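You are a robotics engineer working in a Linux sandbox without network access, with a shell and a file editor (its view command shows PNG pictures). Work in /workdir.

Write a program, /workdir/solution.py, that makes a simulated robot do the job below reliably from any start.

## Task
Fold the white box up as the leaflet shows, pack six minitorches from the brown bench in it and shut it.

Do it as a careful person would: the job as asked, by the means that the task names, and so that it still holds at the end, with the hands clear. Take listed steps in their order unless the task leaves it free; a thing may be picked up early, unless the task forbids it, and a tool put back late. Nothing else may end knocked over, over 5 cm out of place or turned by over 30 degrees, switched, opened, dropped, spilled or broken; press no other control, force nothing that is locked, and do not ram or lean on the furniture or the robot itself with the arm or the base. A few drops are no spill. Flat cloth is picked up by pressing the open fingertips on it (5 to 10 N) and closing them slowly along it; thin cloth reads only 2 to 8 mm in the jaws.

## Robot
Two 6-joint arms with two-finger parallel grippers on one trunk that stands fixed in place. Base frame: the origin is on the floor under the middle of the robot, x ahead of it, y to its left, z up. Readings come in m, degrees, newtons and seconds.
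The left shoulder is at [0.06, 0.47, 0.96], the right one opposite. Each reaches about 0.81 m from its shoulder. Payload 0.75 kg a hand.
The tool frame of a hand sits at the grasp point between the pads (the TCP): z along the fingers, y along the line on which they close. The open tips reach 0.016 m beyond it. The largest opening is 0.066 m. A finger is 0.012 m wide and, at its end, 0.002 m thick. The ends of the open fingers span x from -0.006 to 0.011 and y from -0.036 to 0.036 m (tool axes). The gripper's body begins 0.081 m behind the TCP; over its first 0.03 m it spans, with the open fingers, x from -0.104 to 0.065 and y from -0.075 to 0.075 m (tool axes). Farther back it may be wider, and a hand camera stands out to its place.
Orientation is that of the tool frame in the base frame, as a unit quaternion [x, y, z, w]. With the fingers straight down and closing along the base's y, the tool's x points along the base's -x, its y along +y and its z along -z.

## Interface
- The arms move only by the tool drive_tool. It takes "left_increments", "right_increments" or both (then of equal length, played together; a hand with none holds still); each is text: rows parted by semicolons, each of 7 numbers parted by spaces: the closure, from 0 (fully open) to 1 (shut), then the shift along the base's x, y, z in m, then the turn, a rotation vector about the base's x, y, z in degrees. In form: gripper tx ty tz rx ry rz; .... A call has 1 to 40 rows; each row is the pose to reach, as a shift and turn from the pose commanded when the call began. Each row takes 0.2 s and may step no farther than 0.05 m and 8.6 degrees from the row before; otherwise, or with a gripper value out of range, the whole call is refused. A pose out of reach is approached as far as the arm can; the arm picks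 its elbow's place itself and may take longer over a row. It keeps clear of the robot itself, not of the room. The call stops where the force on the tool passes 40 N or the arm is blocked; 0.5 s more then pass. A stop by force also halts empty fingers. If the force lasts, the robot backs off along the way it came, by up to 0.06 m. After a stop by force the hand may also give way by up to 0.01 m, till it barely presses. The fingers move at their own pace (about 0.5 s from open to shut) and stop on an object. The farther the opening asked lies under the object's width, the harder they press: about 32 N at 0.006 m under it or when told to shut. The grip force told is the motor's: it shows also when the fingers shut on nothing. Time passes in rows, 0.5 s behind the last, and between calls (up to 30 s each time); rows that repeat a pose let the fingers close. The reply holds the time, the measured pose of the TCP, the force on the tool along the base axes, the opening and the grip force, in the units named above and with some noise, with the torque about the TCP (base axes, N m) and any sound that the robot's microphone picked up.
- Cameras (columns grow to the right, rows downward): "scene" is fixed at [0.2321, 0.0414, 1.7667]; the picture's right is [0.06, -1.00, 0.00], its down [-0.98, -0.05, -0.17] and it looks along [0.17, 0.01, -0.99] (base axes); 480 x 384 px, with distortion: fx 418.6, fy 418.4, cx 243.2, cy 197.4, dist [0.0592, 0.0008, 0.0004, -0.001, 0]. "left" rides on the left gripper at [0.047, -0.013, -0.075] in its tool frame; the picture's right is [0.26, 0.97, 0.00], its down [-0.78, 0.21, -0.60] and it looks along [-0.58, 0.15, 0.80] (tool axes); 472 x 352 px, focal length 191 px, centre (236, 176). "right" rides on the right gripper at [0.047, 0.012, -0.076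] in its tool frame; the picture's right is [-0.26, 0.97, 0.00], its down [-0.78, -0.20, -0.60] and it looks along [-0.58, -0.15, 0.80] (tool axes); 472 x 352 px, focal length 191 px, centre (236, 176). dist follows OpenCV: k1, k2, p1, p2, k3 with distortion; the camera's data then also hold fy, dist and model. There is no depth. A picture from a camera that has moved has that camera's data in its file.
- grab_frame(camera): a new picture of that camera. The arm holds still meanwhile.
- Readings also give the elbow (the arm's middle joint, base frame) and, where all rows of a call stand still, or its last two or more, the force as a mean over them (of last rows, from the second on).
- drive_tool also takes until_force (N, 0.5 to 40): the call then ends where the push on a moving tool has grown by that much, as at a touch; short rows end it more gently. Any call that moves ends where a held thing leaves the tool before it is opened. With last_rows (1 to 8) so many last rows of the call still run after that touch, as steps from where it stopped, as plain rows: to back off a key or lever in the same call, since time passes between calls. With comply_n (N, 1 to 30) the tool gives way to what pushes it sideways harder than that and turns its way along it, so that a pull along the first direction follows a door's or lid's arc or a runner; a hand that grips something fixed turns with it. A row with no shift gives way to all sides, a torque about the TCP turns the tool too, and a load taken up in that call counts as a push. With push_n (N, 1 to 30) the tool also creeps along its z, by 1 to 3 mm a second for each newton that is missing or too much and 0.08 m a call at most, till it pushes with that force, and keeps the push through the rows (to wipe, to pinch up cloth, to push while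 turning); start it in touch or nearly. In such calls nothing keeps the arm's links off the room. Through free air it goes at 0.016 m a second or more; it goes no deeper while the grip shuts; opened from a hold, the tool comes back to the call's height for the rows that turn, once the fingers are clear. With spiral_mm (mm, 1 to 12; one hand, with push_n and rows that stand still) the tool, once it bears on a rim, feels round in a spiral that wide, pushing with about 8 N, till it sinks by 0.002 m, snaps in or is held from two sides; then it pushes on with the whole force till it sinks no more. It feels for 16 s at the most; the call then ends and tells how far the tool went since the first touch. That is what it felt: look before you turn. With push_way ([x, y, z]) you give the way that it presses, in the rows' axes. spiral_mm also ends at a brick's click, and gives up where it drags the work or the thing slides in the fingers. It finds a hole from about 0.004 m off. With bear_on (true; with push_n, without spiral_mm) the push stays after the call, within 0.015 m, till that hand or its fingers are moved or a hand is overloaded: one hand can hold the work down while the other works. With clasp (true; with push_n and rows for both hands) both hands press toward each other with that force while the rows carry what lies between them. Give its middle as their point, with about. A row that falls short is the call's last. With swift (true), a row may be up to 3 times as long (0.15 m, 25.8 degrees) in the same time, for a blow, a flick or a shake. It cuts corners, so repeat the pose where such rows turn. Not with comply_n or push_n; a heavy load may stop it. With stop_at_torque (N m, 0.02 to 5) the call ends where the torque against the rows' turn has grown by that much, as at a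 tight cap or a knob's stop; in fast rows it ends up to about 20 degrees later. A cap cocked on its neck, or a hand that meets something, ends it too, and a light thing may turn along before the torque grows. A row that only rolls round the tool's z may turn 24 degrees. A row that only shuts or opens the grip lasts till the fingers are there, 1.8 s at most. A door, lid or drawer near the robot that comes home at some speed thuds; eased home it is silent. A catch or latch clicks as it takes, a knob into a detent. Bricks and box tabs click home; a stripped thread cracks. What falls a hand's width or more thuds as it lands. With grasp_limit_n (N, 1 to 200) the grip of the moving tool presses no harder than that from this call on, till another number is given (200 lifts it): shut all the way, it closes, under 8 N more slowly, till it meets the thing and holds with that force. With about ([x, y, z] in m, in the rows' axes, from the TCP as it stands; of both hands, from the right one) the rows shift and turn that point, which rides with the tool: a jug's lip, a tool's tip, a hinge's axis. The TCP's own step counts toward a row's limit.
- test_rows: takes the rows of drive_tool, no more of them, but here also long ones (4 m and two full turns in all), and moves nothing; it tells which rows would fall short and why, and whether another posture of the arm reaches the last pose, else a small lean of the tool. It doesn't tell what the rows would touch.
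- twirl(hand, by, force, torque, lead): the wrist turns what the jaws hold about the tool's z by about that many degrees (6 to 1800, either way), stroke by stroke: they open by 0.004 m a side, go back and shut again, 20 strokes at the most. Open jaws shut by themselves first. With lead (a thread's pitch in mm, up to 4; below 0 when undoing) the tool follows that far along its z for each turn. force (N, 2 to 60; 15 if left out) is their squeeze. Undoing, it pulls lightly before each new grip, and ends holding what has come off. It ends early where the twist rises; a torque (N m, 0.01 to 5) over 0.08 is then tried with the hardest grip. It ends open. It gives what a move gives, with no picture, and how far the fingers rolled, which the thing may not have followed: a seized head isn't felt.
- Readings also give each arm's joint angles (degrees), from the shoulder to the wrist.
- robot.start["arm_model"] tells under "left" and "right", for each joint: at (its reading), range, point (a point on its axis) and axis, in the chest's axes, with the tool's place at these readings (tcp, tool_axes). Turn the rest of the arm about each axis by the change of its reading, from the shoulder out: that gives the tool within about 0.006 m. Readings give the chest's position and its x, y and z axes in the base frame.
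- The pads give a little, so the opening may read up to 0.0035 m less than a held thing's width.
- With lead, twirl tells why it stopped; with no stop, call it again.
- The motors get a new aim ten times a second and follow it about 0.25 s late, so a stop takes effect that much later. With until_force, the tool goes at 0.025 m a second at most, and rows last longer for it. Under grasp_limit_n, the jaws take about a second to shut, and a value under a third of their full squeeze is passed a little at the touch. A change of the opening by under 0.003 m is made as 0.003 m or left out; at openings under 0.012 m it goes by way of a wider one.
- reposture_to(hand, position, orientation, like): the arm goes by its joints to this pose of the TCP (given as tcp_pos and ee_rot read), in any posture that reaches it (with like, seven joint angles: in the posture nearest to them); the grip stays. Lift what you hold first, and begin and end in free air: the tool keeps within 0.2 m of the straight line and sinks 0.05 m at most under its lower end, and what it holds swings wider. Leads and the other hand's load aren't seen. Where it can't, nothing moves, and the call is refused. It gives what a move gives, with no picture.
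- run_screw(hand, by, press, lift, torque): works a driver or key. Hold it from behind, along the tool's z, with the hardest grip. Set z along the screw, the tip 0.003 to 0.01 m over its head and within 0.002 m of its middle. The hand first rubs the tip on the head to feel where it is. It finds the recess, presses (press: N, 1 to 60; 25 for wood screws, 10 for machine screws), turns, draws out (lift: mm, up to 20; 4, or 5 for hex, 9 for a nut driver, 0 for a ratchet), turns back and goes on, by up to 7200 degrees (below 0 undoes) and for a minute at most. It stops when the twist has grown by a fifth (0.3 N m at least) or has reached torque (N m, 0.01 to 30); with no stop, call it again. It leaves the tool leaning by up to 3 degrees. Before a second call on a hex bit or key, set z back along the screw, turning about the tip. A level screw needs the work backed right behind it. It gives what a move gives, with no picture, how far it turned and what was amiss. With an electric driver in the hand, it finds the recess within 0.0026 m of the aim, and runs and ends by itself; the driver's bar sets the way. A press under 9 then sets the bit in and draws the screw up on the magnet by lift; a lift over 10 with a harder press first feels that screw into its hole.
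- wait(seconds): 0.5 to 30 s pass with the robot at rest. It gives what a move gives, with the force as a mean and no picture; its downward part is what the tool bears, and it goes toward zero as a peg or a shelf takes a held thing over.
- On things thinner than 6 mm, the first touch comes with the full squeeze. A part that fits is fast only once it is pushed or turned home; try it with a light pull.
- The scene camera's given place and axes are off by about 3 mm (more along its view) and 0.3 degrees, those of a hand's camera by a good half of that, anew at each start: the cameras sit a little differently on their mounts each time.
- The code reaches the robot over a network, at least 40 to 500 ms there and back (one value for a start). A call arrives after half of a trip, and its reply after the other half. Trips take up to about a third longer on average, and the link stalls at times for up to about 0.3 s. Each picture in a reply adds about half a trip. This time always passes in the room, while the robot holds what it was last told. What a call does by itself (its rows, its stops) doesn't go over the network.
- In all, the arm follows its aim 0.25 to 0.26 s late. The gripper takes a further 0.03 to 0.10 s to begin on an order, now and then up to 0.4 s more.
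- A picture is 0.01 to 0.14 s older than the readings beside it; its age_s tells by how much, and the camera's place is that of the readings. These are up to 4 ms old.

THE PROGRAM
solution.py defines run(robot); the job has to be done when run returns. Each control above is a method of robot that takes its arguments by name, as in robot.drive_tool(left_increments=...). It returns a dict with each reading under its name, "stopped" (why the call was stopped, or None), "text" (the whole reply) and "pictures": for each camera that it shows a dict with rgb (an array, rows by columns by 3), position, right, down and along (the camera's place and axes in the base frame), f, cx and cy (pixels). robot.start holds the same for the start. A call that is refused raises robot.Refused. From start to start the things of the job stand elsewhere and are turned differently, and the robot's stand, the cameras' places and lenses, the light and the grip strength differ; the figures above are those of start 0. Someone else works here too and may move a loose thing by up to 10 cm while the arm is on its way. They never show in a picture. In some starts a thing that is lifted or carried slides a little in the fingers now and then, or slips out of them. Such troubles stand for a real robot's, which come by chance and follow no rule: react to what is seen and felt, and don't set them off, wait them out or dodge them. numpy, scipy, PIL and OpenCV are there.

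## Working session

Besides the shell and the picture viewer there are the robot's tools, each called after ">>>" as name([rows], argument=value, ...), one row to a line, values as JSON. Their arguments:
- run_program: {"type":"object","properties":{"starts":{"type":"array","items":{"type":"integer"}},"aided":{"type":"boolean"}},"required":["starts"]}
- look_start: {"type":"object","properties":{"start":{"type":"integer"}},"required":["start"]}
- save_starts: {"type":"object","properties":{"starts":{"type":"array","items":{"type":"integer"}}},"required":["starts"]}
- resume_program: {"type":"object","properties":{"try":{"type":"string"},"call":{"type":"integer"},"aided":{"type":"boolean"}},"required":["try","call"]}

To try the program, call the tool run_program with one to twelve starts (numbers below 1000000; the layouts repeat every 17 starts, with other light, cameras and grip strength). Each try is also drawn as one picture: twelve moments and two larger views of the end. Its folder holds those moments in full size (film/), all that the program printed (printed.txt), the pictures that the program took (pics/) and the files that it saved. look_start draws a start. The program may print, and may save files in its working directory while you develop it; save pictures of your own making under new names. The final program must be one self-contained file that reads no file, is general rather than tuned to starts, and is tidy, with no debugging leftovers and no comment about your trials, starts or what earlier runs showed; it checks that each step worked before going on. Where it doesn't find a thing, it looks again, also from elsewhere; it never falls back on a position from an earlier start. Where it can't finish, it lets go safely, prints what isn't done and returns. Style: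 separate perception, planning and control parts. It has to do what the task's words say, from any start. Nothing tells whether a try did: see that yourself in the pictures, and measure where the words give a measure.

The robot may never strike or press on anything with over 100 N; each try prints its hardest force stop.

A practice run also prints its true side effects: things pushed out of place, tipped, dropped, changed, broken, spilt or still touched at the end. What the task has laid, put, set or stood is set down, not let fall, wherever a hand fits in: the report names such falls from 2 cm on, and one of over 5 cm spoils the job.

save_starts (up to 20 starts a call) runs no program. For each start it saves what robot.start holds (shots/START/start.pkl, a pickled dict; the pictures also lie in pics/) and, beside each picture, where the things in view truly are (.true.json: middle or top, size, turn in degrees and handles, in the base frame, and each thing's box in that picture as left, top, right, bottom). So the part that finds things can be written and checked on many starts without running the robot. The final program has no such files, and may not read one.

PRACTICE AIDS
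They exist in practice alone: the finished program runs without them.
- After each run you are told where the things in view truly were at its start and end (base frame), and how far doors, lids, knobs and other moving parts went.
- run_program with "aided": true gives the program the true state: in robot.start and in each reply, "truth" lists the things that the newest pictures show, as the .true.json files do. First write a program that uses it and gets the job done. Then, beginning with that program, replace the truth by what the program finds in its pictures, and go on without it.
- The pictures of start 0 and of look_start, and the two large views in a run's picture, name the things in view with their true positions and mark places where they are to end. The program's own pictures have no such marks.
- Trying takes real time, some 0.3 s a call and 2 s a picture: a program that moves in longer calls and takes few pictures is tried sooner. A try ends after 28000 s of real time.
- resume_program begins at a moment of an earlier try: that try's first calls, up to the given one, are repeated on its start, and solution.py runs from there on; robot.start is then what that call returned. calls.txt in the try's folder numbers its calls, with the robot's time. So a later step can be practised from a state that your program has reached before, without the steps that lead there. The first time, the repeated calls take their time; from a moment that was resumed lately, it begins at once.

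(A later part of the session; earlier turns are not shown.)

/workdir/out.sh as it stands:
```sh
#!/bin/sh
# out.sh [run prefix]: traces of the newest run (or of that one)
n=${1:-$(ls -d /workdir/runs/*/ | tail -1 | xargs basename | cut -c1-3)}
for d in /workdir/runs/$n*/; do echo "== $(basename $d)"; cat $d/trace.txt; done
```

```bash
cd /workdir && ./out.sh | sed -E 's/ (NS|NFE|front|FS|FFE|ridge|inner)(8[89]|9[012])\b//g; s/ r\[[^|]*\|/ |/'
```

```text
== 048_start0
  see scene 0.47 [340.8 124. ] -2.1 back38(1) lid8(1) NBE80(4) FBE80(4)
#126 372s took far wing l[123 212 123] e[-1  0  0] g1.7/32 F2 | 342 121 741 y-2 t0 NBE91 lid8
#127 380s bent l[ 86 196 141] e[1 1 1] g2.0/33 F-3 | 342 122 742 y-2 t1 NBE91 lid6 FW116
#129 384s free l[115 225 191] e[-2  0 -1] g23.8/0 F-5 | 342 122 741 y-2 t0 NBE91 lid7 FW63
#130 387s by l[139 202 129] e[0 0 2] g38.9/0 F4 | 342 122 741 y-2 t0 NBE91 lid7 FW63
#131 389s clamp l[105 202 129] e[1 0 1] g38.9/0 F-3 | 342 122 741 y-2 t0 NBE91 lid7 FW88
#132 390s clamp l[ 95 204 131] e[4 3 3] g30.8/0 F-2 | 339 123 741 y0 t0 NBE91 lid7 FW91
#133 391s clamp l[ 86 207 131] e[5 4 4] g23.5/0 F-0 | 336 125 741 y1 t0 NBE91 lid7 FW92
#134 392s clamp l[ 80 209 129] e[6 4 5] g14.0/0 F-2 | 334 126 741 y3 t0 NBE91 lid7 FW92
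#135 397s clamp l[ 76 213 123] e[4 4 2] g0.0/22 F3 | 333 126 741 y3 t0 NBE91 lid8 FW94
#136 400s off l[140 236 165] e[-1  2  0] g42.3/0 F-5 | 333 126 741 y3 t0 NBE91 back39 FW65
  see scene 0.14 [340.8 124. ] -2.1 back38(1) lid8(1) NBE80(4) FBE80(4) FW95(8)
#139 412s took near wing l[-126  213  124] e[-2  0  1] g2.2/33 F2 | 333 126 741 y3 t0 NBE91 NW-3 lid8
#140 419s bent l[-94 198 135] e[-9  3 -4] g2.0/32 F-1 | 340 120 743 y-1 t1 NBE91 NW114 flap-9 lid-34
#142 424s free l[-115  230  188] e[-1  1 -1] g23.8/0 F-5 | 340 121 741 y-1 t0 NBE91 NW63 lid-15
#143 427s by l[-139  204  128] e[0 1 1] g38.9/0 F5 | 340 121 741 y-1 t0 NBE91 NW63 lid-15
#144 429s clamp l[-104  201  127] e[-1 -1  0] g38.9/0 F2 | 340 121 741 y-1 t0 NBE91 NW63 lid-15
#145 430s clamp l[-92 201 128] e[-1 -1  0] g31.1/0 F0 | 340 121 741 y-1 t0 NBE91 NW63 lid-15
#146 431s clamp l[-81 203 127] e[0 0 1] g24.1/0 F2 | 340 121 741 y-1 t0 NBE91 NW63 lid-15
#147 432s clamp l[-75 204 124] e[-1 -2  0] g14.0/0 F2 | 340 121 741 y-1 t0 NBE91 NW63 lid-15
#148 437s clamp l[-72 208 121] e[ 0 -1  1] g1.1/0 F3 | 340 121 741 y-1 t0 NBE91 NW63 lid-15
#149 440s off l[-136  233  165] e[ 0 -1  0] g42.6/0 F-5 | 340 121 741 y-1 t0 NBE91 NW63 lid-15
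  see scene 0.18 [340.8 124. ] -2.1 back38(1) lid8(1) NBE80(4) NW95(8) FBE80(4) FW95(8)
#151 446s took flap l[  0 247 159] e[0 0 0] g0.0/23 F0 | 340 121 741 y-1 t0 NW63 lid-15 FW65
#152 454s bent l[  0 225 154] e[0 0 0] g0.0/23 F2 | 340 121 741 y-1 t0 NW63 lid-15 FW65
#154 458s free | 340 121 741 y-1 t0 NBE91 lid-15 FW65
#155 465s by l[  0 258 186] e[0 1 3] g38.1/0 F3 | 340 121 741 y-2 t0 NBE91 lid-15 FW65
#156 467s clamp l[  0 231 159] e[0 0 1] g38.1/0 F4 | 340 121 741 y-2 t0 NW63 lid-15 FW65
#157 468s clamp l[ -1 223 151] e[-1  1  1] g31.1/0 F4 | 340 121 741 y-2 t0 NW63 lid-15 FW65
#158 469s clamp l[  0 217 142] e[0 1 1] g24.1/0 F4 | 340 121 741 y-2 t0 NW63 lid-15 FW65
#159 470s clamp l[  0 215 134] e[0 0 1] g14.0/0 F4 | 340 121 741 y-2 t0 NW63 lid-15 FW65
#160 475s clamp l[ -1 216 128] e[-1 -1  0] g0.0/17 F3 | 340 121 741 y-2 t0 NW63 lid-15 FW65
#161 479s off | 340 121 741 y-2 t0 NBE91 back35 lid-15
  see scene 0.22 [340.8 124. ] -2.1 back38(1) lid8(1) flap95(8) NBE80(4) NW95(8) FBE80(4) FW95(8)
MARK flaps 162
```

```bash
cd /workdir; ls; wc -l src/*.py exp/dev.py; cat src/a_geom.py
```

```text
__pycache__
exp
mk.sh
mont.py
out.sh
pics
runs
shots
solution.py
src
start0
v
  324 src/a_geom.py
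  361 src/b_see.py
  219 src/c_plan.py
  211 src/d_ctl.py
  318 src/e_job.py
   71 exp/dev.py
 1504 total
import functools
import itertools
import re

import cv2
import numpy as np
from scipy.ndimage import map_coordinates
from scipy.spatial import ConvexHull
from scipy.spatial.transform import Rotation

MM = 0.001
HANDS = ("left", "right")
BENCH = 0.74
UP = np.array([0.0, 0.0, 1.0])


class Trouble(Exception):
    """A step that could not be brought about."""


# ======================================================================================
# Geometry (poses are 4 x 4 matrices, in metres)
# ======================================================================================

def unit(v):
    v = np.asarray(v, float)
    return v / np.linalg.norm(v)


def cross(a, b):
    return np.array([a[1] * b[2] - a[2] * b[1], a[2] * b[0] - a[0] * b[2], a[0] * b[1] - a[1] * b[0]])


def spin(rotvec):
    return cv2.Rodrigues(np.asarray(rotvec, float))[0]


def turn(axis, degrees):
    return spin(unit(axis) * np.radians(degrees))


def rotvec(R):
    return Rotation.from_matrix(R).as_rotvec()


def pose(p=(0, 0, 0), R=None):
    T = np.eye(4)
    T[:3, 3] = p
    if R is not None:
        T[:3, :3] = R
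    return T


def inverse(T):
    return pose(-T[:3, :3].T @ T[:3, 3], T[:3, :3].T)


def carry(T, points):
    return np.asarray(points, float) @ T[:3, :3].T + T[:3, 3]


def nudge(six):
    """The pose of a small shift (first three) and turn (last three)."""
    return pose(six[:3], spin(six[3:]))


def blend(A, B, share):
    R = spin(rotvec(B[:3, :3] @ A[:3, :3].T) * share) @ A[:3, :3]
    return pose(A[:3, 3] + share * (B[:3, 3] - A[:3, 3]), R)


def axes(z, y):
    """Tool axes from the way the fingers point and, roughly, the line they close on."""
    z = unit(z)
    y = unit(np.asarray(y, float) - z * np.dot(y, z))
    return np.column_stack([cross(y, z), y, z])


def angle_between(A, B):
    return np.degrees(np.arccos(np.clip((np.trace(B[:3, :3] @ A[:3, :3].T) - 1) / 2, -1, 1)))


def sin(degrees):
    return np.sin(np.radians(degrees))


def cos(degrees):
    return np.cos(np.radians(degrees))


def wrap(radians):
    return (radians + np.pi) % (2 * np.pi) - np.pi


class Solid:
    """A convex body, kept as its corners and the planes that bound it."""

    def __init__(self, corners):
        self.corners = np.asarray(corners, float)
        hull = ConvexHull(self.corners)
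        self.planes = np.unique(hull.equations.round(7), axis=0)
        self.edges = {tuple(sorted(set(hull.simplices[i]) & set(hull.simplices[j])))
                      for i, around in enumerate(hull.neighbors) for j in around
                      if hull.equations[i, :3] @ hull.equations[j, :3] < 0.999}

    @functools.cache
    def skin(self, spacing):
        """Points along its edges."""
        ends = [self.corners[list(edge)] for edge in self.edges]
        return np.concatenate([np.linspace(a, b, int(np.linalg.norm(b - a) / spacing) + 2) for a, b in ends])

    def hit(self, origins, rays):
        """How far each ray goes till it enters; infinite where it passes by."""
        slope = np.atleast_2d(rays) @ self.planes[:, :3].T
        slope[np.abs(slope) < 1e-9] = 1e-9
        reach = -(origins @ self.planes[:, :3].T + self.planes[:, 3]) / slope
        enter = np.where(slope < 0, reach, -np.inf).max(1)
        leave = np.where(slope > 0, reach, np.inf).min(1)
        return np.where((enter < leave) & (leave > 0), enter, np.inf)

    def distance(self, points):
        """A lower bound of the distance to each point; below zero inside."""
        return (points @ self.planes[:, :3].T + self.planes[:, 3]).max(-1)


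# ======================================================================================
# Model of the arms
# ======================================================================================

JOINT_LOW = np.radians([-175, -104, 2, -175, -105, -175])
JOINT_HIGH = np.radians([175, 70, 178, 175, 126, 175])


def _about_y(a):
    c, s = np.cos(a), np.sin(a)
    return np.array([[c, 0, s], [0, 1, 0], [-s, 0, c]])


def _about_z(a):
    c, s = np.cos(a), np.sin(a)
    return np.array([[c, -s, 0], [s, c, 0], [0, 0, 1]])


class Chain:
    """Kinematics of one arm: shoulder, elbow and a spherical wrist."""

    UPPER = np.array([0.0598, 0.0, 0.3])
    FORE, HAND = 0.2996, 0.1997

    def __init__(self, side, start):
        self.sign = -1.0 if side == "left" else 1.0
        self.shoulder = np.array(start["arm_model"][side]["point"][1]) + np.array(start["chest position"])

    def links(self, q):
        """The tool's pose, the elbow, the wrist and the six joint axes."""
        upper = _about_z(self.sign * q[0]) @ _about_y(q[1])
        fore = upper @ _about_y(q[2])
        pitch = fore @ _about_z(self.sign * q[3]) @ _about_y(q[4])
        elbow = self.shoulder + upper @ self.UPPER
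        wrist = elbow + fore[:, 2] * self.FORE
        tool = pose(wrist + pitch[:, 2] * self.HAND, pitch @ _about_z(self.sign * q[5]))
        lines = np.array([self.sign * UP, upper[:, 1], upper[:, 1], self.sign * fore[:, 2], pitch[:, 1],
                          self.sign * pitch[:, 2]])
        return tool, elbow, wrist, lines

    def tool(self, q):
        return self.links(q)[0]

    def jacobian(self, q):
        tool, elbow, wrist, lines = self.links(q)
        pivots = np.array([self.shoulder, self.shoulder, elbow, wrist, wrist, wrist])
        return np.vstack([np.cross(lines, tool[:3, 3] - pivots).T, lines.T])

    def levers(self, q):
        """For each joint, the lever arms of weights at the elbow, the wrist and the tool."""
        tool, elbow, wrist, lines = self.links(q)
        pivots = np.array([self.shoulder, self.shoulder, elbow, wrist, wrist, wrist])
        out = np.array([-np.cross(lines, p - pivots)[:, 2] for p in (elbow, wrist, tool[:3, 3])]).T
        out[2:, 0] = 0
        return out

    def joints(self, T):
        """Joint angles for a pose, with the elbow up and the wrist bent down; None if too far."""
        w = T[:3, 3] - T[:3, 2] * self.HAND - self.shoulder
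        span, upper, offset = np.linalg.norm(w), np.linalg.norm(self.UPPER), np.arctan2(self.UPPER[0], self.UPPER[2])
        if not 0.08 < span < upper + self.FORE - 1e-4:
            return None
        swing = np.arctan2(w[1], w[0])
        lift = np.arctan2(np.hypot(w[0], w[1]), w[2]) - offset
        lift -= np.arccos((upper ** 2 + span ** 2 - self.FORE ** 2) / (2 * upper * span))
        bend = np.pi + offset - np.arccos((upper ** 2 + self.FORE ** 2 - span ** 2) / (2 * upper * self.FORE))
        M = (_about_z(swing) @ _about_y(lift + bend)).T @ T[:3, :3]
        return np.array([self.sign * swing, lift, bend, self.sign * np.arctan2(M[1, 2], M[0, 2]),
                         np.arccos(np.clip(M[2, 2], -1, 1)), self.sign * np.arctan2(M[2, 1], -M[2, 0])])


def joint_room(q):
    """How far joint angles are from their limits, the stretched arm and the straight wrist (radians); below zero if too near."""
    if q is None:
        return -1.0
    return min((q - JOINT_LOW - 0.05).min(), (JOINT_HIGH - 0.02 - q).min(), (q[2] - 0.35) / 3, q[4] - 0.1)


def read_pose(reply, side):
    return pose(reply[side + "_tcp_pos"], Rotation.from_quat(reply[side + "_ee_rot"]).as_matrix())


def read_joints(chain, reply, side):
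    """The joint angles of a reply, sharpened by the finer reading of the tool's pose."""
    q = np.radians(np.delete(reply[side + "_joint angles"], 2))
    tool, read = chain.tool(q), read_pose(reply, side)
    weight = 1 / np.array([0.1 * MM] * 3 + [0.0007] * 3)
    misfit = np.r_[read[:3, 3] - tool[:3, 3], rotvec(read[:3, :3] @ tool[:3, :3].T)] * weight
    J = chain.jacobian(q) * weight[:, None]
    return q + np.linalg.solve(J.T @ J + np.eye(6) / 0.0005 ** 2, J.T @ misfit)


OPEN_GAP = 0.066
FINGER = np.array([(x, y, z) for z, xs, ys in ((16, (-2.6, 7.4), (0.2, 2.2)), (-36, (-21, 19), (5, 23)),
                                               (-55, (-27, 30), (7, 26)), (-81, (-20, 26), (7, 26)))
                   for x in xs for y in ys]) * MM
TIP = np.array([2.4, 0, 16]) * MM


def finger_corners(gap, sign):
    return (FINGER + [0, gap / 2, 0]) * [1, sign, 1]


def _block(xs, ys, zs):
    return Solid(np.array([(x, y, z) for x in xs for y in ys for z in zs]) * MM)


FINGERS = {sign: Solid(finger_corners(0, sign)) for sign in (1, -1)}
RAIL = _block((-26, 30), (-77, 77), (-112, -79))
MOTOR = _block((-30, 30), (-30, 30), (-215, -112))
BULGE = _block((-106, -30), (-25, 25), (-150, -92))
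CAMERA = _block((40, 68), (-28, 28), (-105, -72))
FOREARM = _block((-28, 28), (-28, 28), (-20, 320))


TRUNK_FRONT, TRUNK_TOP = 0.171, 0.866


def hand_bodies(tool, gap):
    fingers = [(FINGERS[sign], tool @ pose([0, sign * gap / 2, 0])) for sign in (1, -1)]
    return fingers + [(solid, tool) for solid in (RAIL, MOTOR, BULGE, CAMERA)]


def arm_bodies(chain, q, tool, gap):
    _, elbow, wrist, lines = chain.links(q)
    return hand_bodies(tool, gap) + [(FOREARM, pose(elbow, axes(wrist - elbow, lines[2]))),
                                     (FOREARM, pose(chain.shoulder, axes(elbow - chain.shoulder, lines[2])))]


# ======================================================================================
# Model of the box (its frame: the middle of the floor at bench level, x across the floor's
# long side and away from the robot, y toward the lid)
# ======================================================================================

CARD = 2.7 * MM


class Panel:
    def __init__(self, parent, hinge, outward, outline):
        self.parent = parent
        self.hinge = np.array([hinge[0] * MM, hinge[1] * MM, CARD / 2])
        self.outward = np.array([*outward, 0.0])
        self.axis = cross(self.outward, UP)
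        self.outline = np.array(outline) * MM
        self.solid = Solid([(*p, z) for p in self.outline for z in (0, CARD)])
        points, along = [], []
        for a, b in zip(self.outline, np.roll(self.outline, -1, 0)):
            count = int(np.linalg.norm(b - a) / (4.5 * MM))
            for k in range(count if count > 1 else 0):
                for z in (0, CARD):
                    points.append([*(a + (b - a) * (k + 0.75) / (count + 0.5)), z])
                    along.append([*unit(b - a), 0])
        self.rim, self.rim_along = np.array(points), np.array(along)

    def fold(self, degrees):
        R = turn(self.axis, degrees)
        return pose(self.hinge - R @ self.hinge, R)


def _panels():
    def across(*half):
        return list(half) + [(-x, y) for x, y in half[::-1]]

    panels = {
        "floor": Panel(None, (0, 0), (0, 1), across((101.5, -86.5), (101.5, 86.5))),
        "front": Panel("floor", (0, -86.5), (0, -1), across((102.5, -134.7), (102.5, -86.5))),
        "ridge": Panel("front", (0, -134.7), (0, -1), across((99, -141.4), (99, -134.7))),
        "inner": Panel("ridge", (0, -141.4), (0, -1), across((96, -189), (99, -141.4))),
        "back": Panel("floor", (0, 86.5), (0, 1), across((101.5, 86.5), (101.5, 134.7))),
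        "lid": Panel("back", (0, 134.7), (0, 1), across((97.5, 134.7), (97.5, 298))),
        "flap": Panel("lid", (0, 298), (0, 1), across((92, 298), (80, 336))),
    }
    for name, s in (("near", -1), ("far", 1)):
        def sided(*outline):
            return [(s * x, y) for x, y in outline]

        panels[name + " side"] = Panel("floor", (s * 101.5, 0), (s, 0),
                                       sided((101.5, -83), (149.6, -83), (149.6, 83), (101.5, 83)))
        panels[name + " front ear"] = Panel(name + " side", (0, -83), (0, -1),
                                            sided((104, -83), (148, -83), (148, -124), (138, -144), (104, -144)))
        panels[name + " back ear"] = Panel(name + " side", (0, 83), (0, 1),
                                           sided((104, 83), (147, 83), (147, 119), (138, 137.5), (104, 137.5)))
        panels[name + " wing"] = Panel("lid", (s * 97.3, 0), (s, 0),
                                       sided((97.3, 290.5), (137, 275), (137, 182), (127.5, 163), (114, 147),
                                             (97.3, 138.5)))
    return panels


PANELS = _panels()
CREASES = [name for name in PANELS if name != "floor"]
SLOTS = [np.array([(s * 38, -81, 1.35), (s * 74, -81, 1.35)]) * MM for s in (-1, 1)]


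def unfold(angles, base=np.eye(4)):
    """Where each panel of the flat blank is carried by the given crease angles (degrees)."""
    frames = {"floor": base}
    for name in CREASES:
        frames[name] = frames[PANELS[name].parent] @ PANELS[name].fold(angles.get(name, 0.0))
    return frames
```

```bash
cd /workdir; cat src/b_see.py
```

```text
# ======================================================================================
# Perception
# ======================================================================================

def _mount(sign):
    R = np.array([[0.2564 * sign, -0.7755, -0.5769], [0.9666, 0.2057 * sign, 0.153 * sign], [0.0, -0.5968, 0.8023]])
    return pose([0.047, -0.0128 * sign, -0.0752], Rotation.from_matrix(R).as_matrix())


GOOD_FIT = 0.45
MOUNT = {"left": _mount(1), "right": _mount(-1)}


class View:
    """A picture, with its camera's lens and the place that came with it."""

    def __init__(self, name, data):
        self.name = name
        self.rgb = np.asarray(data["rgb"], np.float32)
        R = np.column_stack([data["right"], data["down"], data["along"]])
        self.told = pose(data["position"], Rotation.from_matrix(R).as_matrix())
        self.focal = np.array([data["f"], data.get("fy", data["f"])])
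        self.centre = np.array([data["cx"], data["cy"]])
        self.dist = np.asarray(data.get("dist", np.zeros(5)), float)

    def _distort(self, xy):
        k1, k2, p1, p2, k3 = self.dist
        x, y = xy[..., 0], xy[..., 1]
        r = x * x + y * y
        s = 1 + r * (k1 + r * (k2 + r * k3))
        return np.stack([x * s + 2 * p1 * x * y + p2 * (r + 2 * x * x),
                         y * s + p1 * (r + 2 * y * y) + 2 * p2 * x * y], -1)

    def pixels(self, camera, points):
        local = carry(inverse(camera), points)
        xy = local[..., :2] / np.maximum(local[..., 2:], 1e-3)
        return (self._distort(np.clip(xy, -3, 3)) if self.dist.any() else xy) * self.focal + self.centre

    def rays(self, camera, pixels):
        seen = (pixels - self.centre) / self.focal
        xy = seen.copy()
        for _ in range(4 if self.dist.any() else 0):
            xy += seen - self._distort(xy)
        return np.concatenate([xy, np.ones_like(xy[..., :1])], -1) @ camera[:3, :3].T

    def holds(self, pixels, margin=3):
        return ((pixels > margin) & (pixels < np.array(self.rgb.shape[1::-1]) - margin)).all(-1)

    def colours(self, pixels):
        at = [pixels[..., 1] - 0.5, pixels[..., 0] - 0.5]
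        return np.stack([map_coordinates(self.rgb[..., c], at, order=1, cval=np.nan) for c in range(3)], -1)

    def steps(self, pixels, normals, radius, level, allowed):
        """Along each normal, the offset of the best fall of a level; NaN where there is none.

        allowed(inner, outer) rates the colours on the two sides of a fall.
        """
        offsets = np.arange(-radius - 2.5, radius + 2.6, 0.5)
        colours = self.colours(pixels[:, None] + normals[:, None] * offsets[:, None])
        values = level(colours)
        fall = (values[:, 3:-7] - values[:, 7:-3]) * allowed(colours[:, :-10], colours[:, 10:])
        fall = np.nan_to_num(fall) * (1 - 0.4 * (offsets[5:-5] / radius) ** 2)
        best = fall.argmax(1)
        rows = np.arange(len(best))
        profile = values[rows[:, None], best[:, None] + np.arange(11)]
        drop = profile[:, :1] - profile[:, -1:]
        share = np.clip((profile - profile[:, -1:]) / np.where(np.abs(drop) < 1, 1, drop), -0.2, 1.2)
        found = offsets[best] + 0.5 * (share.sum(1) - 0.5)
        good = (fall[rows, best] > 14) & (best > 0) & (best < fall.shape[1] - 1)
        return np.where(good, found, np.nan)


def robust_fit(misfit, x, information, centre, scale, sigma, rounds=4):
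    """Gauss-Newton steps on misfits with outliers, under a Gaussian prior; gives x and what the data told."""
    for _ in range(rounds):
        r = misfit(x)
        J = np.column_stack([(misfit(x + 1e-5 * e) - r) / 1e-5 for e in np.eye(len(x))])
        weight = 1 / (1 + (r / scale) ** 2) / sigma ** 2
        told = J.T @ (J * weight[:, None])
        x = x - np.linalg.solve(told + information, J.T @ (weight * r) + information @ (x - centre))
    return x, told


# Edges of an open finger in the tool's frame: the two ends, and a point on the solid side.
FINGER_EDGES = np.array([[[-2.9, 33.55, 15.3], [-25.9, 39.8, -49.65], [4, 37, -20]],
                         [[7.65, 37.9, 14.6], [18.35, 58.4, -36.3], [4, 37, -20]],
                         [[7.9, 41.05, -55.35], [18.4, 41.3, -55.2], [15, 41, -65]],
                         [[12.9, 40.4, -46.5], [18.5, 41.35, -52.45], [25, 40, -45]],
                         [[1.0, 33.35, 16.9], [5.5, 33.45, 17.1], [3, 33, 0]]]) * MM


def find_mount(view):
    """How a hand's camera truly sits on the tool, from the edges of the open fingers in its picture."""
    shares = np.linspace(0.05, 0.95, 14)[:, None]
    edges = np.concatenate([FINGER_EDGES, FINGER_EDGES * [1, -1, 1]])
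    points = np.concatenate([a + shares * (b - a) for a, b, _ in edges])
    information = np.diag(1 / np.array([1.5 * MM] * 3 + [0.0025] * 3) ** 2)
    x = np.zeros(6)
    for radius in (14, 8, 4, 3):
        camera = MOUNT[view.name] @ nudge(x)
        a, b, solid = np.moveaxis(view.pixels(camera, edges), 1, 0)
        normals = (b - a)[:, ::-1] * [1, -1] / np.linalg.norm(b - a, axis=1)[:, None]
        normals = np.repeat(normals * np.sign((normals * (solid - a)).sum(1))[:, None], len(shares), 0)
        pixels = view.pixels(camera, points)
        found = view.steps(pixels, normals, radius, lambda c: c.max(-1),
                           lambda inner, outer: (outer.max(-1) < 70) & (inner.max(-1) > outer.max(-1) + 30))
        good = np.isfinite(found)
        seen = pixels[good] + normals[good] * found[good, None]
        x, _ = robust_fit(
            lambda x: ((view.pixels(MOUNT[view.name] @ nudge(x), points[good]) - seen) * normals[good]).sum(1),
            x, information, np.zeros(6), radius / 6, 1.0)
    return MOUNT[view.name] @ nudge(x)


def first_hits(bodies, origin, rays):
    """For each ray, the index of the first of the placed solids that it meets (-1: none), and how far off."""
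    depths = []
    for solid, frame in bodies:
        depths.append(solid.hit(carry(inverse(frame), origin), rays @ frame[:3, :3]))
    depths = np.array(depths)
    nearest = depths.min(0)
    return np.where(np.isfinite(nearest), depths.argmin(0), -1), nearest


def box_outline(view, camera, frames, screens):
    """Points on the box's rims that show against the background.

    Gives their panels' indices, their places on the flat blank, their pixels and the outward normals there.
    """
    names = list(PANELS)
    owner = np.concatenate([np.full(len(PANELS[n].rim), k) for k, n in enumerate(names)])
    flat = np.concatenate([PANELS[n].rim for n in names])
    points = np.concatenate([carry(frames[n], PANELS[n].rim) for n in names])
    along = np.concatenate([PANELS[n].rim_along @ frames[n][:3, :3].T for n in names])
    pixels = view.pixels(camera, points)
    depth = carry(inverse(camera), points)[:, 2]
    tangents = view.pixels(camera, points + along * MM) - pixels
    length = np.linalg.norm(tangents, axis=1)
    keep = view.holds(pixels) & (depth > 0.02) & (length > 0.25 * view.focal[0] * MM / np.maximum(depth, 0.02))
    owner, flat, pixels, depth = owner[keep], flat[keep], pixels[keep], depth[keep]
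    normals = tangents[keep, ::-1] * [1, -1] / length[keep, None]
    bodies = [(PANELS[n].solid, frames[n]) for n in names] + screens

    def meets(offset):
        return first_hits(bodies, camera[:3, 3], view.rays(camera, pixels + normals * offset))[0]

    normals = normals * np.where(meets(0.05) == owner, -1, 1)[:, None]
    keep = (meets(-0.05) == owner) & (meets(0.05) < 0) & (meets(1.5) < 0) & (meets(3) < 0)
    inner = meets(-2.5)
    keep &= (inner >= 0) & (inner < len(names))
    return owner[keep], flat[keep], pixels[keep], normals[keep]


def card_on_bench(inner, outer):
    """Whether the first colours are those of card and the second those of the brown bench."""
    def warmth(c):
        return (c[..., 0] + 5) / (c[..., 2] + 5)

    return ((warmth(outer) > 1.16 * warmth(inner)) & (inner[..., 2] > 1.4 * outer[..., 2]) & (inner.min(-1) > 75)
            & (outer[..., 1] < 1.15 * outer[..., 0]) & (outer[..., 0] > 45))


def surfaces(view):
    """For each pixel: 1 where it is pale like card, -1 where it is brown like the bench, else 0."""
    rgb = cv2.GaussianBlur(view.rgb, (0, 0), 0.7) + 5
    warm, green, low = rgb[..., 0] / rgb[..., 2], rgb[..., 1] / np.sqrt(rgb[..., 0] * rgb[..., 2]), rgb.min(-1)
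    white = np.percentile(low, 99.5)
    bright = (low > 0.7 * white) & (rgb.max(-1) < 252)
    if not bright.any():
        return np.zeros_like(low)
    warm, green = np.log(warm / np.median(warm[bright])), np.abs(np.log(green / np.median(green[bright])))
    card = (np.abs(warm) < 0.15) & (green < 0.08) & (low > 0.42 * white)
    bench = (warm > 0.22) & (warm < 0.95) & (green < 0.13) & (rgb[..., 0] > 0.16 * white)
    return card.astype(np.float32) - bench


def find_box(view, camera, angles, near, yaws):
    """The place and turn (x, y, radians) at which the box's silhouette best parts card from bench."""
    cell, half = 4 * MM, 100
    xs, ys = near[0] + cell * np.arange(-half - 70, half + 71), near[1] + cell * np.arange(-half - 90, half + 91)
    grid = np.stack([*np.meshgrid(xs, ys, indexing="ij"), np.full((len(xs), len(ys)), BENCH)], -1)
    pixels = view.pixels(camera, grid).astype(np.float32) - 0.5
    top = cv2.remap(surfaces(view), pixels[..., 0], pixels[..., 1], cv2.INTER_LINEAR)
    eye, found = camera[:3, 3], []
    for yaw in yaws:
        shape = np.zeros((2 * half + 1, 2 * half + 1), np.uint8)
        for name, frame in unfold(angles, pose([*near, BENCH], _about_z(yaw))).items():
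            rays = carry(frame, PANELS[name].solid.corners) - eye
            spots = (eye + rays * (BENCH - eye[2]) / rays[:, 2:])[:, :2]
            cv2.fillConvexPoly(shape, cv2.convexHull(np.int32(16 * ((spots - near) / cell + half))[:, ::-1].copy()), 1, shift=4)
        band = np.ones((7, 7), np.uint8)
        inside, ring = shape - cv2.erode(shape, band), cv2.dilate(shape, band) - shape
        template = (0.15 * shape + inside - 1.3 * ring).astype(np.float32)
        scores = cv2.matchTemplate(top, template, cv2.TM_CCORR) / np.abs(template).sum()
        i, j = np.unravel_index(scores.argmax(), scores.shape)
        found.append((scores[i, j], xs[i + half], ys[j + half], yaw))
    return max(found)[1:]


class Belief:
    """One Gaussian estimate of the box's pose and creases, the arms' errors and the scene camera's error."""

    def __init__(self, chains):
        self.chains = chains
        self.mounts = dict(MOUNT)
        spread = {"box": [0.02, 0.02, 0.1], "creases": [1e-4] * len(CREASES),
                  "scene": [3 * MM, 3 * MM, 6 * MM, 0.005, 0.005, 0.005]}
        for side in HANDS:
            spread[side + " stand"] = [4 * MM, 4 * MM, 0.5 * MM]
            spread[side + " joints"] = np.radians([0.7, 0.7, 0.7, 1.5, 2, 3.5])
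            spread[side + " flex"] = np.radians([0.4, 0.6, 0.8, 0.8])
            spread[side + " hand"] = [0.5 * MM] * 3 + [0.002] * 3
            spread[side + " local"] = [0.6 * MM] * 3 + [0.002] * 3
        ends = np.cumsum([len(v) for v in spread.values()])
        self.at = {name: np.arange(end - len(v), end) for (name, v), end in zip(spread.items(), ends)}
        self.x = np.zeros(ends[-1])
        self.cov = np.diag(np.concatenate(list(spread.values())) ** 2)
        self.seen_from = {side: None for side in HANDS}

    # ---- what is believed

    def box(self, x=None):
        px, py, yaw = self.x[self.at["box"]] if x is None else x
        return pose([px, py, BENCH], _about_z(yaw))

    def angles(self):
        return dict(zip(CREASES, np.degrees(self.x[self.at["creases"]])))

    def angle(self, name):
        return self.angles()[name]

    def doubt(self, name):
        k = self.at["creases"][CREASES.index(name)]
        return np.degrees(np.sqrt(self.cov[k, k]))

    def frames(self):
        return unfold(self.angles(), self.box())

    def _hand_errors(self, side, q):
        """How the state bears on the error of a tool's pose, in the tool's own axes."""
        chain = self.chains[side]
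        R = chain.tool(q)[:3, :3]
        J = np.kron(np.eye(2), R.T) @ chain.jacobian(q)
        H = np.zeros((6, len(self.x)))
        H[:3, self.at[side + " stand"]] = R.T
        H[:, self.at[side + " joints"]] = J
        H[:, self.at[side + " flex"]] = (J * chain.levers(q).sum(1))[:, 1:5]
        H[:, self.at[side + " hand"]] = np.eye(6)
        H[:, self.at[side + " local"]] = np.eye(6)
        return H

    def tool(self, side, q):
        """Where the tool truly is when the joints read q."""
        return self.chains[side].tool(q) @ nudge(self._hand_errors(side, q) @ self.x)

    def joints(self, side, T):
        """What the joints must read for the tool to be truly at T; None if it is too far."""
        chain = self.chains[side]
        q = chain.joints(T)
        for _ in range(2):
            if q is not None:
                q = chain.joints(T @ inverse(nudge(self._hand_errors(side, q) @ self.x)))
        return q

    # ---- what changes it

    def _reset(self, k, value, sigma):
        self.cov[k, :] = self.cov[:, k] = 0
        self.x[k], self.cov[k, k] = value, sigma ** 2

    def place_box(self, x, y, yaw, sigma=0.01):
        for k, value, s in zip(self.at["box"], (x, y, yaw), (sigma, sigma, sigma / 0.15)):
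            self._reset(k, value, s)

    def shift_box(self, shift):
        self.x[self.at["box"][:2]] += shift[:2]

    def loosen_box(self, sigma):
        k = self.at["box"]
        self.cov[k, k] += np.array([sigma, sigma, sigma / 0.12]) ** 2

    def expect(self, name, degrees, sigma):
        self._reset(self.at["creases"][CREASES.index(name)], np.radians(degrees), np.radians(sigma))

    def _camera(self, view, q):
        """The camera's pose as a function of six error terms, and how the state bears on those."""
        if view.name == "scene":
            H = np.zeros((6, len(self.x)))
            H[:, self.at["scene"]] = np.eye(6)
            return (lambda e: view.told @ nudge(e)), H
        read = self.chains[view.name].tool(q[view.name])
        return (lambda e: read @ nudge(e) @ self.mounts[view.name]), self._hand_errors(view.name, q[view.name])

    def camera(self, view, q):
        place, H = self._camera(view, q)
        return place(H @ self.x)

    def _forget_local(self, side, q):
        if self.seen_from[side] is not None:
            keep = np.exp(-np.abs(q - self.seen_from[side]).sum() / 1.5)
            k = self.at[side + " local"]
            self.x[k] *= keep
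            self.cov[k, :] *= keep
            self.cov[:, k] *= keep
            self.cov[k, k] += (1 - keep ** 2) * np.array([0.6 * MM] * 3 + [0.002] * 3) ** 2
        self.seen_from[side] = q

    def screens(self, q, gaps):
        """The solids of both hands and forearms, where they are believed to be."""
        return [body for side in HANDS for body in arm_bodies(self.chains[side], q[side], self.tool(side, q[side]), gaps[side])]

    def observe(self, view, q, gaps, guesses=({},)):
        """Fit the box's outline in a picture, from the best of some guesses at its creases, and learn from a good fit.

        Gives the share of the outline that was found.
        """
        if view.name != "scene":
            self._forget_local(view.name, q[view.name])
        place, H = self._camera(view, q)
        loose = [name for name in CREASES if self.doubt(name) > 0.02]
        H = np.vstack([H, np.eye(len(self.x))[np.r_[self.at["box"], self.at["creases"][[CREASES.index(n) for n in loose]]]]])
        centre, spread = H @ self.x, H @ self.cov @ H.T
        information = np.linalg.inv(spread)
        screens = [b for b in self.screens(q, gaps) if b[0].distance(carry(inverse(b[1]), place(centre[:6])[:3, 3])) > 0]
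        angles = self.angles()

        def frames_at(z):
            return unfold({**angles, **dict(zip(loose, np.degrees(z[9:])))}, self.box(z[6:9]))

        def fit(z):
            for radius in (8, 5, 3, 3) if view.name == "scene" else (22, 13, 7, 4, 3):
                owner, flat, pixels, normals = box_outline(view, place(z[:6]), frames_at(z), screens)
                found = view.steps(pixels, normals, radius, lambda c: c[..., 2], card_on_bench)
                good = np.isfinite(found)
                if good.sum() < 12:
                    return 0.0, z, None
                owner, flat, normals, seen = owner[good], flat[good], normals[good], (pixels + normals * found[:, None])[good]

                def misfit(z):
                    T = np.array(list(frames_at(z).values()))[owner]
                    points = np.einsum("nij,nj->ni", T[:, :3, :3], flat) + T[:, :3, 3]
                    return ((view.pixels(place(z[:6]), points) - seen) * normals).sum(1)

                z, told = robust_fit(misfit, z, information, centre, radius / 6, 1.0, rounds=3)
            return (np.abs(misfit(z)) < 0.8).sum() / len(good), z, told

        starts = [np.r_[centre[:9], np.radians([{**angles, **guess}[name] for name in loose])] for guess in guesses]
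        share, z, told = max(map(fit, starts), key=lambda result: result[0])
        if share > GOOD_FIT:
            gain = self.cov @ H.T @ information
            self.x = self.x + gain @ (z - centre)
            self.cov = self.cov - gain @ (spread - np.linalg.inv(told + information)) @ gain.T
            self.cov = (self.cov + self.cov.T) / 2
        return share

    def search(self, view, q, yaws):
        """Take the box to be wherever the scene camera shows it best."""
        x, y, yaw = self.x[self.at["box"]]
        self.place_box(*find_box(view, self.camera(view, q), self.angles(), np.array([x, y]), yaw + np.radians(yaws)))
```

```bash
cd /workdir; cat src/c_plan.py
```

```text
# ======================================================================================
# Planning (places are given in millimetres, in a frame that is named with them)
# ======================================================================================

NO_PUSH = np.zeros(3)
DOWN = -UP
SWING = 0
TOP = CARD / MM


class Station:
    """A pose of the tool on its way, with the opening and the push (a force at a point of the tool) wanted there.

    That point goes there in a straight line, by step metres a row; with step SWING the arm goes by its joints.
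    """

    def __init__(self, T, gap=None, push=NO_PUSH, point=TIP, step=0.03, dwell=0):
        self.T, self.gap, self.push, self.point, self.step, self.dwell = T, gap, push, point, step, dwell


def station(frame, spot, R, point=TIP / MM, gap=None, push=NO_PUSH, step=30, dwell=0):
    """The station that has a point of the tool at a spot, with the tool's axes R."""
    point = np.asarray(point, float) * MM
    return Station(frame @ pose(np.asarray(spot, float) * MM - R @ point, R), None if gap is None else gap * MM,
                   np.asarray(push, float), point, step * MM, dwell)


def raised(T, millimetres, gap=None, step=30):
    return Station(pose(UP * millimetres * MM) @ T, None if gap is None else gap * MM, step=step * MM)


def hand_axes(heading, lean=0.0, tilt=0.0, flip=1):
    """Tool axes with the fingers down and closing along a heading (degrees from x).

    The fingertips then swing toward that heading by lean, and to its left by tilt; flip turns the tool half round.
    """
    R = axes([sin(lean) * cos(tilt), sin(tilt), -cos(lean) * cos(tilt)], flip * np.array([cos(lean), 0, sin(lean)]))
    return turn(UP, heading) @ R


def low_corner(R):
    """The x, in the tool's frame, of the lower end of a fingertip."""
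    return np.interp(R[2, 0], [-0.05, 0.05], [7.4, -2.6])


def rim_points(frames, but=()):
    return np.concatenate([carry(frames[name], PANELS[name].rim[::3]) for name in PANELS if name not in but])


def body_points(bodies, spacing=0.02):
    return np.concatenate([carry(frame, solid.skin(spacing)) for solid, frame in bodies])


def clearance(bodies, points):
    """The least distance of placed solids from the bench, the trunk and the given points."""
    x, _, z = body_points(bodies).T
    least = min(z.min() - BENCH, np.maximum(x - TRUNK_FRONT, z - TRUNK_TOP).min())
    return min([least] + [solid.distance(carry(inverse(frame), points)).min() for solid, frame in bodies])


def room_along(chain, stations):
    """The least room of the joints at the stations; below zero where the wrist would have to roll past its end."""
    path = [chain.joints(s.T) for s in stations]
    room = min(map(joint_room, path))
    return room if room < 0 or np.abs(np.diff(np.array(path)[:, 5])).max(initial=0) < np.pi else -1.0


def choose(belief, side, options, stations_of, points, cost=lambda option: 0.0):
    """The option whose stations leave the most room to the joints, and to the hand's body among the points."""
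    def worth(option):
        stations = stations_of(option)
        joints = min(room_along(belief.chains[side], stations), 0.25)
        if joints < 0.04:
            return -np.inf
        room = min([0.03] + [clearance(hand_bodies(s.T, 0)[2:], points) for s in stations])
        return joints / 0.25 + 2 * room / 0.03 - cost(option) if room > 2 * MM else -np.inf

    worths = [worth(option) for option in options]
    if max(worths) == -np.inf:
        raise Trouble("the %s hand finds no way to its work" % side)
    return options[int(np.argmax(worths))]


class Lever:
    """Raises a flat panel with one hand: a fingertip stands by the crease, the other pad takes the free edge."""

    INSET = 8.0
    STROKE = 42.0

    def __init__(self, name, width, along, tilt, flip):
        panel = PANELS[name]
        self.width, self.tilt, self.flip = width, tilt, flip
        across = np.abs(panel.axis) * along * MM
        self.local = pose(panel.hinge * [1, 1, 0] + across, turn(UP, np.degrees(np.arctan2(*panel.outward[1::-1]))))

    def at(self, box, lean, span, press=0.0, height=0.0, inset=INSET, gap=None, **pace):
        """The pivot finger's tip by the crease, the other finger span away, the hand leaning inward."""
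        R = hand_axes(0, lean, self.tilt, self.flip)
        return station(box @ self.local, (-inset - 2, 0, TOP + height), R, (low_corner(R), -self.flip * (span / 2 + 2.2), 16),
                       span if gap is None else gap, DOWN * press, **pace)

    def at_edge(self, box, degrees, beyond, height, press=0.0, **pace):
        """The outer finger's tip beyond the edge of the panel as it stands, the pivot finger a little over the card."""
        R, gap = hand_axes(0, -7, self.tilt, self.flip), self.span(degrees) + 5 * (degrees >= 8)
        return station(box @ self.local, (self.width * cos(degrees) + beyond, 0, height), R,
                       (low_corner(R), self.flip * (gap / 2 + 0.2), 16), gap, DOWN * press, **pace)

    def span(self, degrees):
        return self.INSET + self.width * cos(degrees)

    def level(self):
        """The lean at which the outer finger touches the bench while the pivot finger stands on the card."""
        return -np.degrees(np.arcsin(TOP / self.span(0)))

    def extremes(self, box):
        return [self.at_edge(box, 0, 5, 75), self.at_edge(box, 0, 5, 0), self.at(box, self.STROKE, self.span(0)),
                self.at(box, 0, 3), self.at(box, 33, 3)]


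def pinching(frame, spot, way, flip, tilt=0.0, **how):
    """The station that has a panel between the pads: the tips at a spot of the flat blank, pointing along a way."""
    return station(frame, (*spot, TOP / 2), turn(UP, tilt) @ axes([*way, 0], [0, 0, flip]), **how)


def shifted(s, millimetres, gap=None, step=30):
    return Station(pose(np.asarray(millimetres, float) * MM) @ s.T, None if gap is None else gap * MM, step=step * MM)


def wall_grip(box, name, along, flip, **how):
    """The station that has a side wall, upright, between the pads."""
    outward = PANELS[name].outward[0]
    return pinching(unfold({name: 90}, box)[name], (outward * 114, along), (-outward, 0), flip, **how)


def tipped(box, degrees, over="near side"):
    """The box tipped over the foot of one wall."""
    edge = pose(PANELS[over].hinge * [1, 1, 0])
    return box @ edge @ pose(R=turn(PANELS[over].axis, -degrees)) @ inverse(edge)


class Roller:
    """Raises the front wall from below its free edge and rolls the inner wall over, with the leading finger of a hand."""

    ALONG = -175.0

    def __init__(self, across, tilt, flip):
        self.across, self.tilt, self.flip = across, tilt, flip

    def axes(self, lean):
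        """The upright hand tilts along the wall for reach, the leaning one the other way so that the wrist stays bent."""
        return hand_axes(90, lean, np.interp(lean, [0, 10, 26, 42], [self.tilt, 0.7 * self.tilt, 4, 8]), self.flip)

    def spot(self, front, curl, along, tip=0.0):
        """Where a point on the inner wall's outer face is, in the frame of the level box; the ridge bends first."""
        ridge = np.interp(curl, [0, 20, 100, 180], [0, 11, 88, 90])
        frame = unfold({"front": front, "ridge": ridge, "inner": curl - ridge}, tipped(np.eye(4), tip))["inner"]
        return carry(frame, np.array([np.interp(front, [40, 91], [35, self.across]), along, 0]) * MM) / MM

    def under(self, box, front, curl=0.0, tip=0.0, shift=(0, 0, 0), force=0.0, **how):
        """The free edge lies on the back of the shut fingers."""
        reach, lean = np.interp(front, [0, 40], [23, 16]), np.interp(front, [0, 25], [48, 56])
        return station(box, self.spot(front, curl, -189, tip) + shift, self.axes(lean),
                       (2.4, self.flip * (2.2 + 0.42 * reach), 16 - reach), 0, box[:3, :3] @ [0, 0.8, 0.6] * force, **how)

    def over(self, box, front, curl, lean, gap, force, **how):
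        """The leading fingertip pushes on the inner wall."""
        R, push = self.axes(lean), box[:3, :3] @ [0, sin(front + curl) * (curl < 120), cos(min(front + curl, 230))] * force
        return station(box, self.spot(front, curl, self.ALONG), R,
                       (low_corner(R), self.flip * (gap / 2 + np.interp(curl, [70, 110], [2.2, 0.2])), 16), gap, push, 8, **how)

    def fork(self, box, height, gap, back=-88.0, lean=0.0, force=0.0, **how):
        """The fingers stand astride the rolled wall, the trailing one at its back."""
        R = self.axes(lean)
        return station(box, (self.across, back, height), R, (low_corner(R), -self.flip * gap / 2, 16), gap, DOWN * force, 8, **how)

    def pinch(self, box, height, lean=0.0, force=0.0, gap=0, **how):
        """The fingers are round the rolled wall."""
        R = self.axes(lean)
        return station(box, (self.across, -83.5, height), R, (low_corner(R), 0, 16), gap, DOWN * force, 8, **how)


def front_grip(box, across, tilt, flip, height=14, **how):
    """The station that has the rolled front wall between the pads."""
    return station(box, (across, -83.2, height), hand_axes(90, 0, tilt, flip), **how)


def under_flap(box, across, tilt, flip, back, lid=0.0, along=318, height=0.0, **how):
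    """The open fingers lie astride the flap, the lower tip on its outer face."""
    spot = carry(unfold({"back": back, "lid": lid})["flap"], np.array([across, along, 0]) * MM) / MM
    R = hand_axes(-90, np.clip(90 - back - lid, -10, 40), tilt, flip)
    return station(box, spot + UP * height, R, (2.4, -flip * 33, 16), 66, **how)


def wing_grip(box, name, angles, tilt, flip, **how):
    side = PANELS[name].outward[0]
    return pinching(unfold(angles, box)[name], (side * 124, 262), (0, -1), flip, -side * tilt, **how)


def flap_grip(box, across, angles, tilt, flip, **how):
    return pinching(unfold(angles, box)["flap"], (across, 312), (0, -1), flip, tilt, **how)


def drawn_back(s, millimetres, gap=None, step=30):
    return shifted(s, -s.T[:3, 2] * millimetres, gap, step)


def clamp_way(box, name, angles, tilt, flip):
    """Stations that push a raised wing or flap over with one finger and squeeze it flat against the lid."""
    panel, lid = PANELS[name], unfold(angles, box)["lid"]
    middle = panel.hinge / MM + (np.array([0, 258, 0]) if "wing" in name else np.array([0, -4, 0]))
    R = turn(UP, -tilt * panel.outward[0]) @ axes([0, -1, 0], [0, 0, flip])

    def at(beyond, behind, gap, **how):
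        return station(lid, middle + beyond * panel.outward + UP * (max(gap, 5) / 2 - behind - TOP / 2), R, gap=gap, **{"step": 8, **how})

    return ([drawn_back(at(42, 7, 38), 50, 38, SWING), at(42, 7, 38, step=20), at(6, 7, 38), at(-6, 3, 31), at(-16, 1, 24), at(-23, 0, 14),
             at(-25, 0, 0, dwell=18)], [at(-23, 0, 14), at(-16, 1, 24), at(-6, 3, 31), at(6, 7, 38), at(30, 7, 44), drawn_back(at(30, 7, 44), 50)])
```

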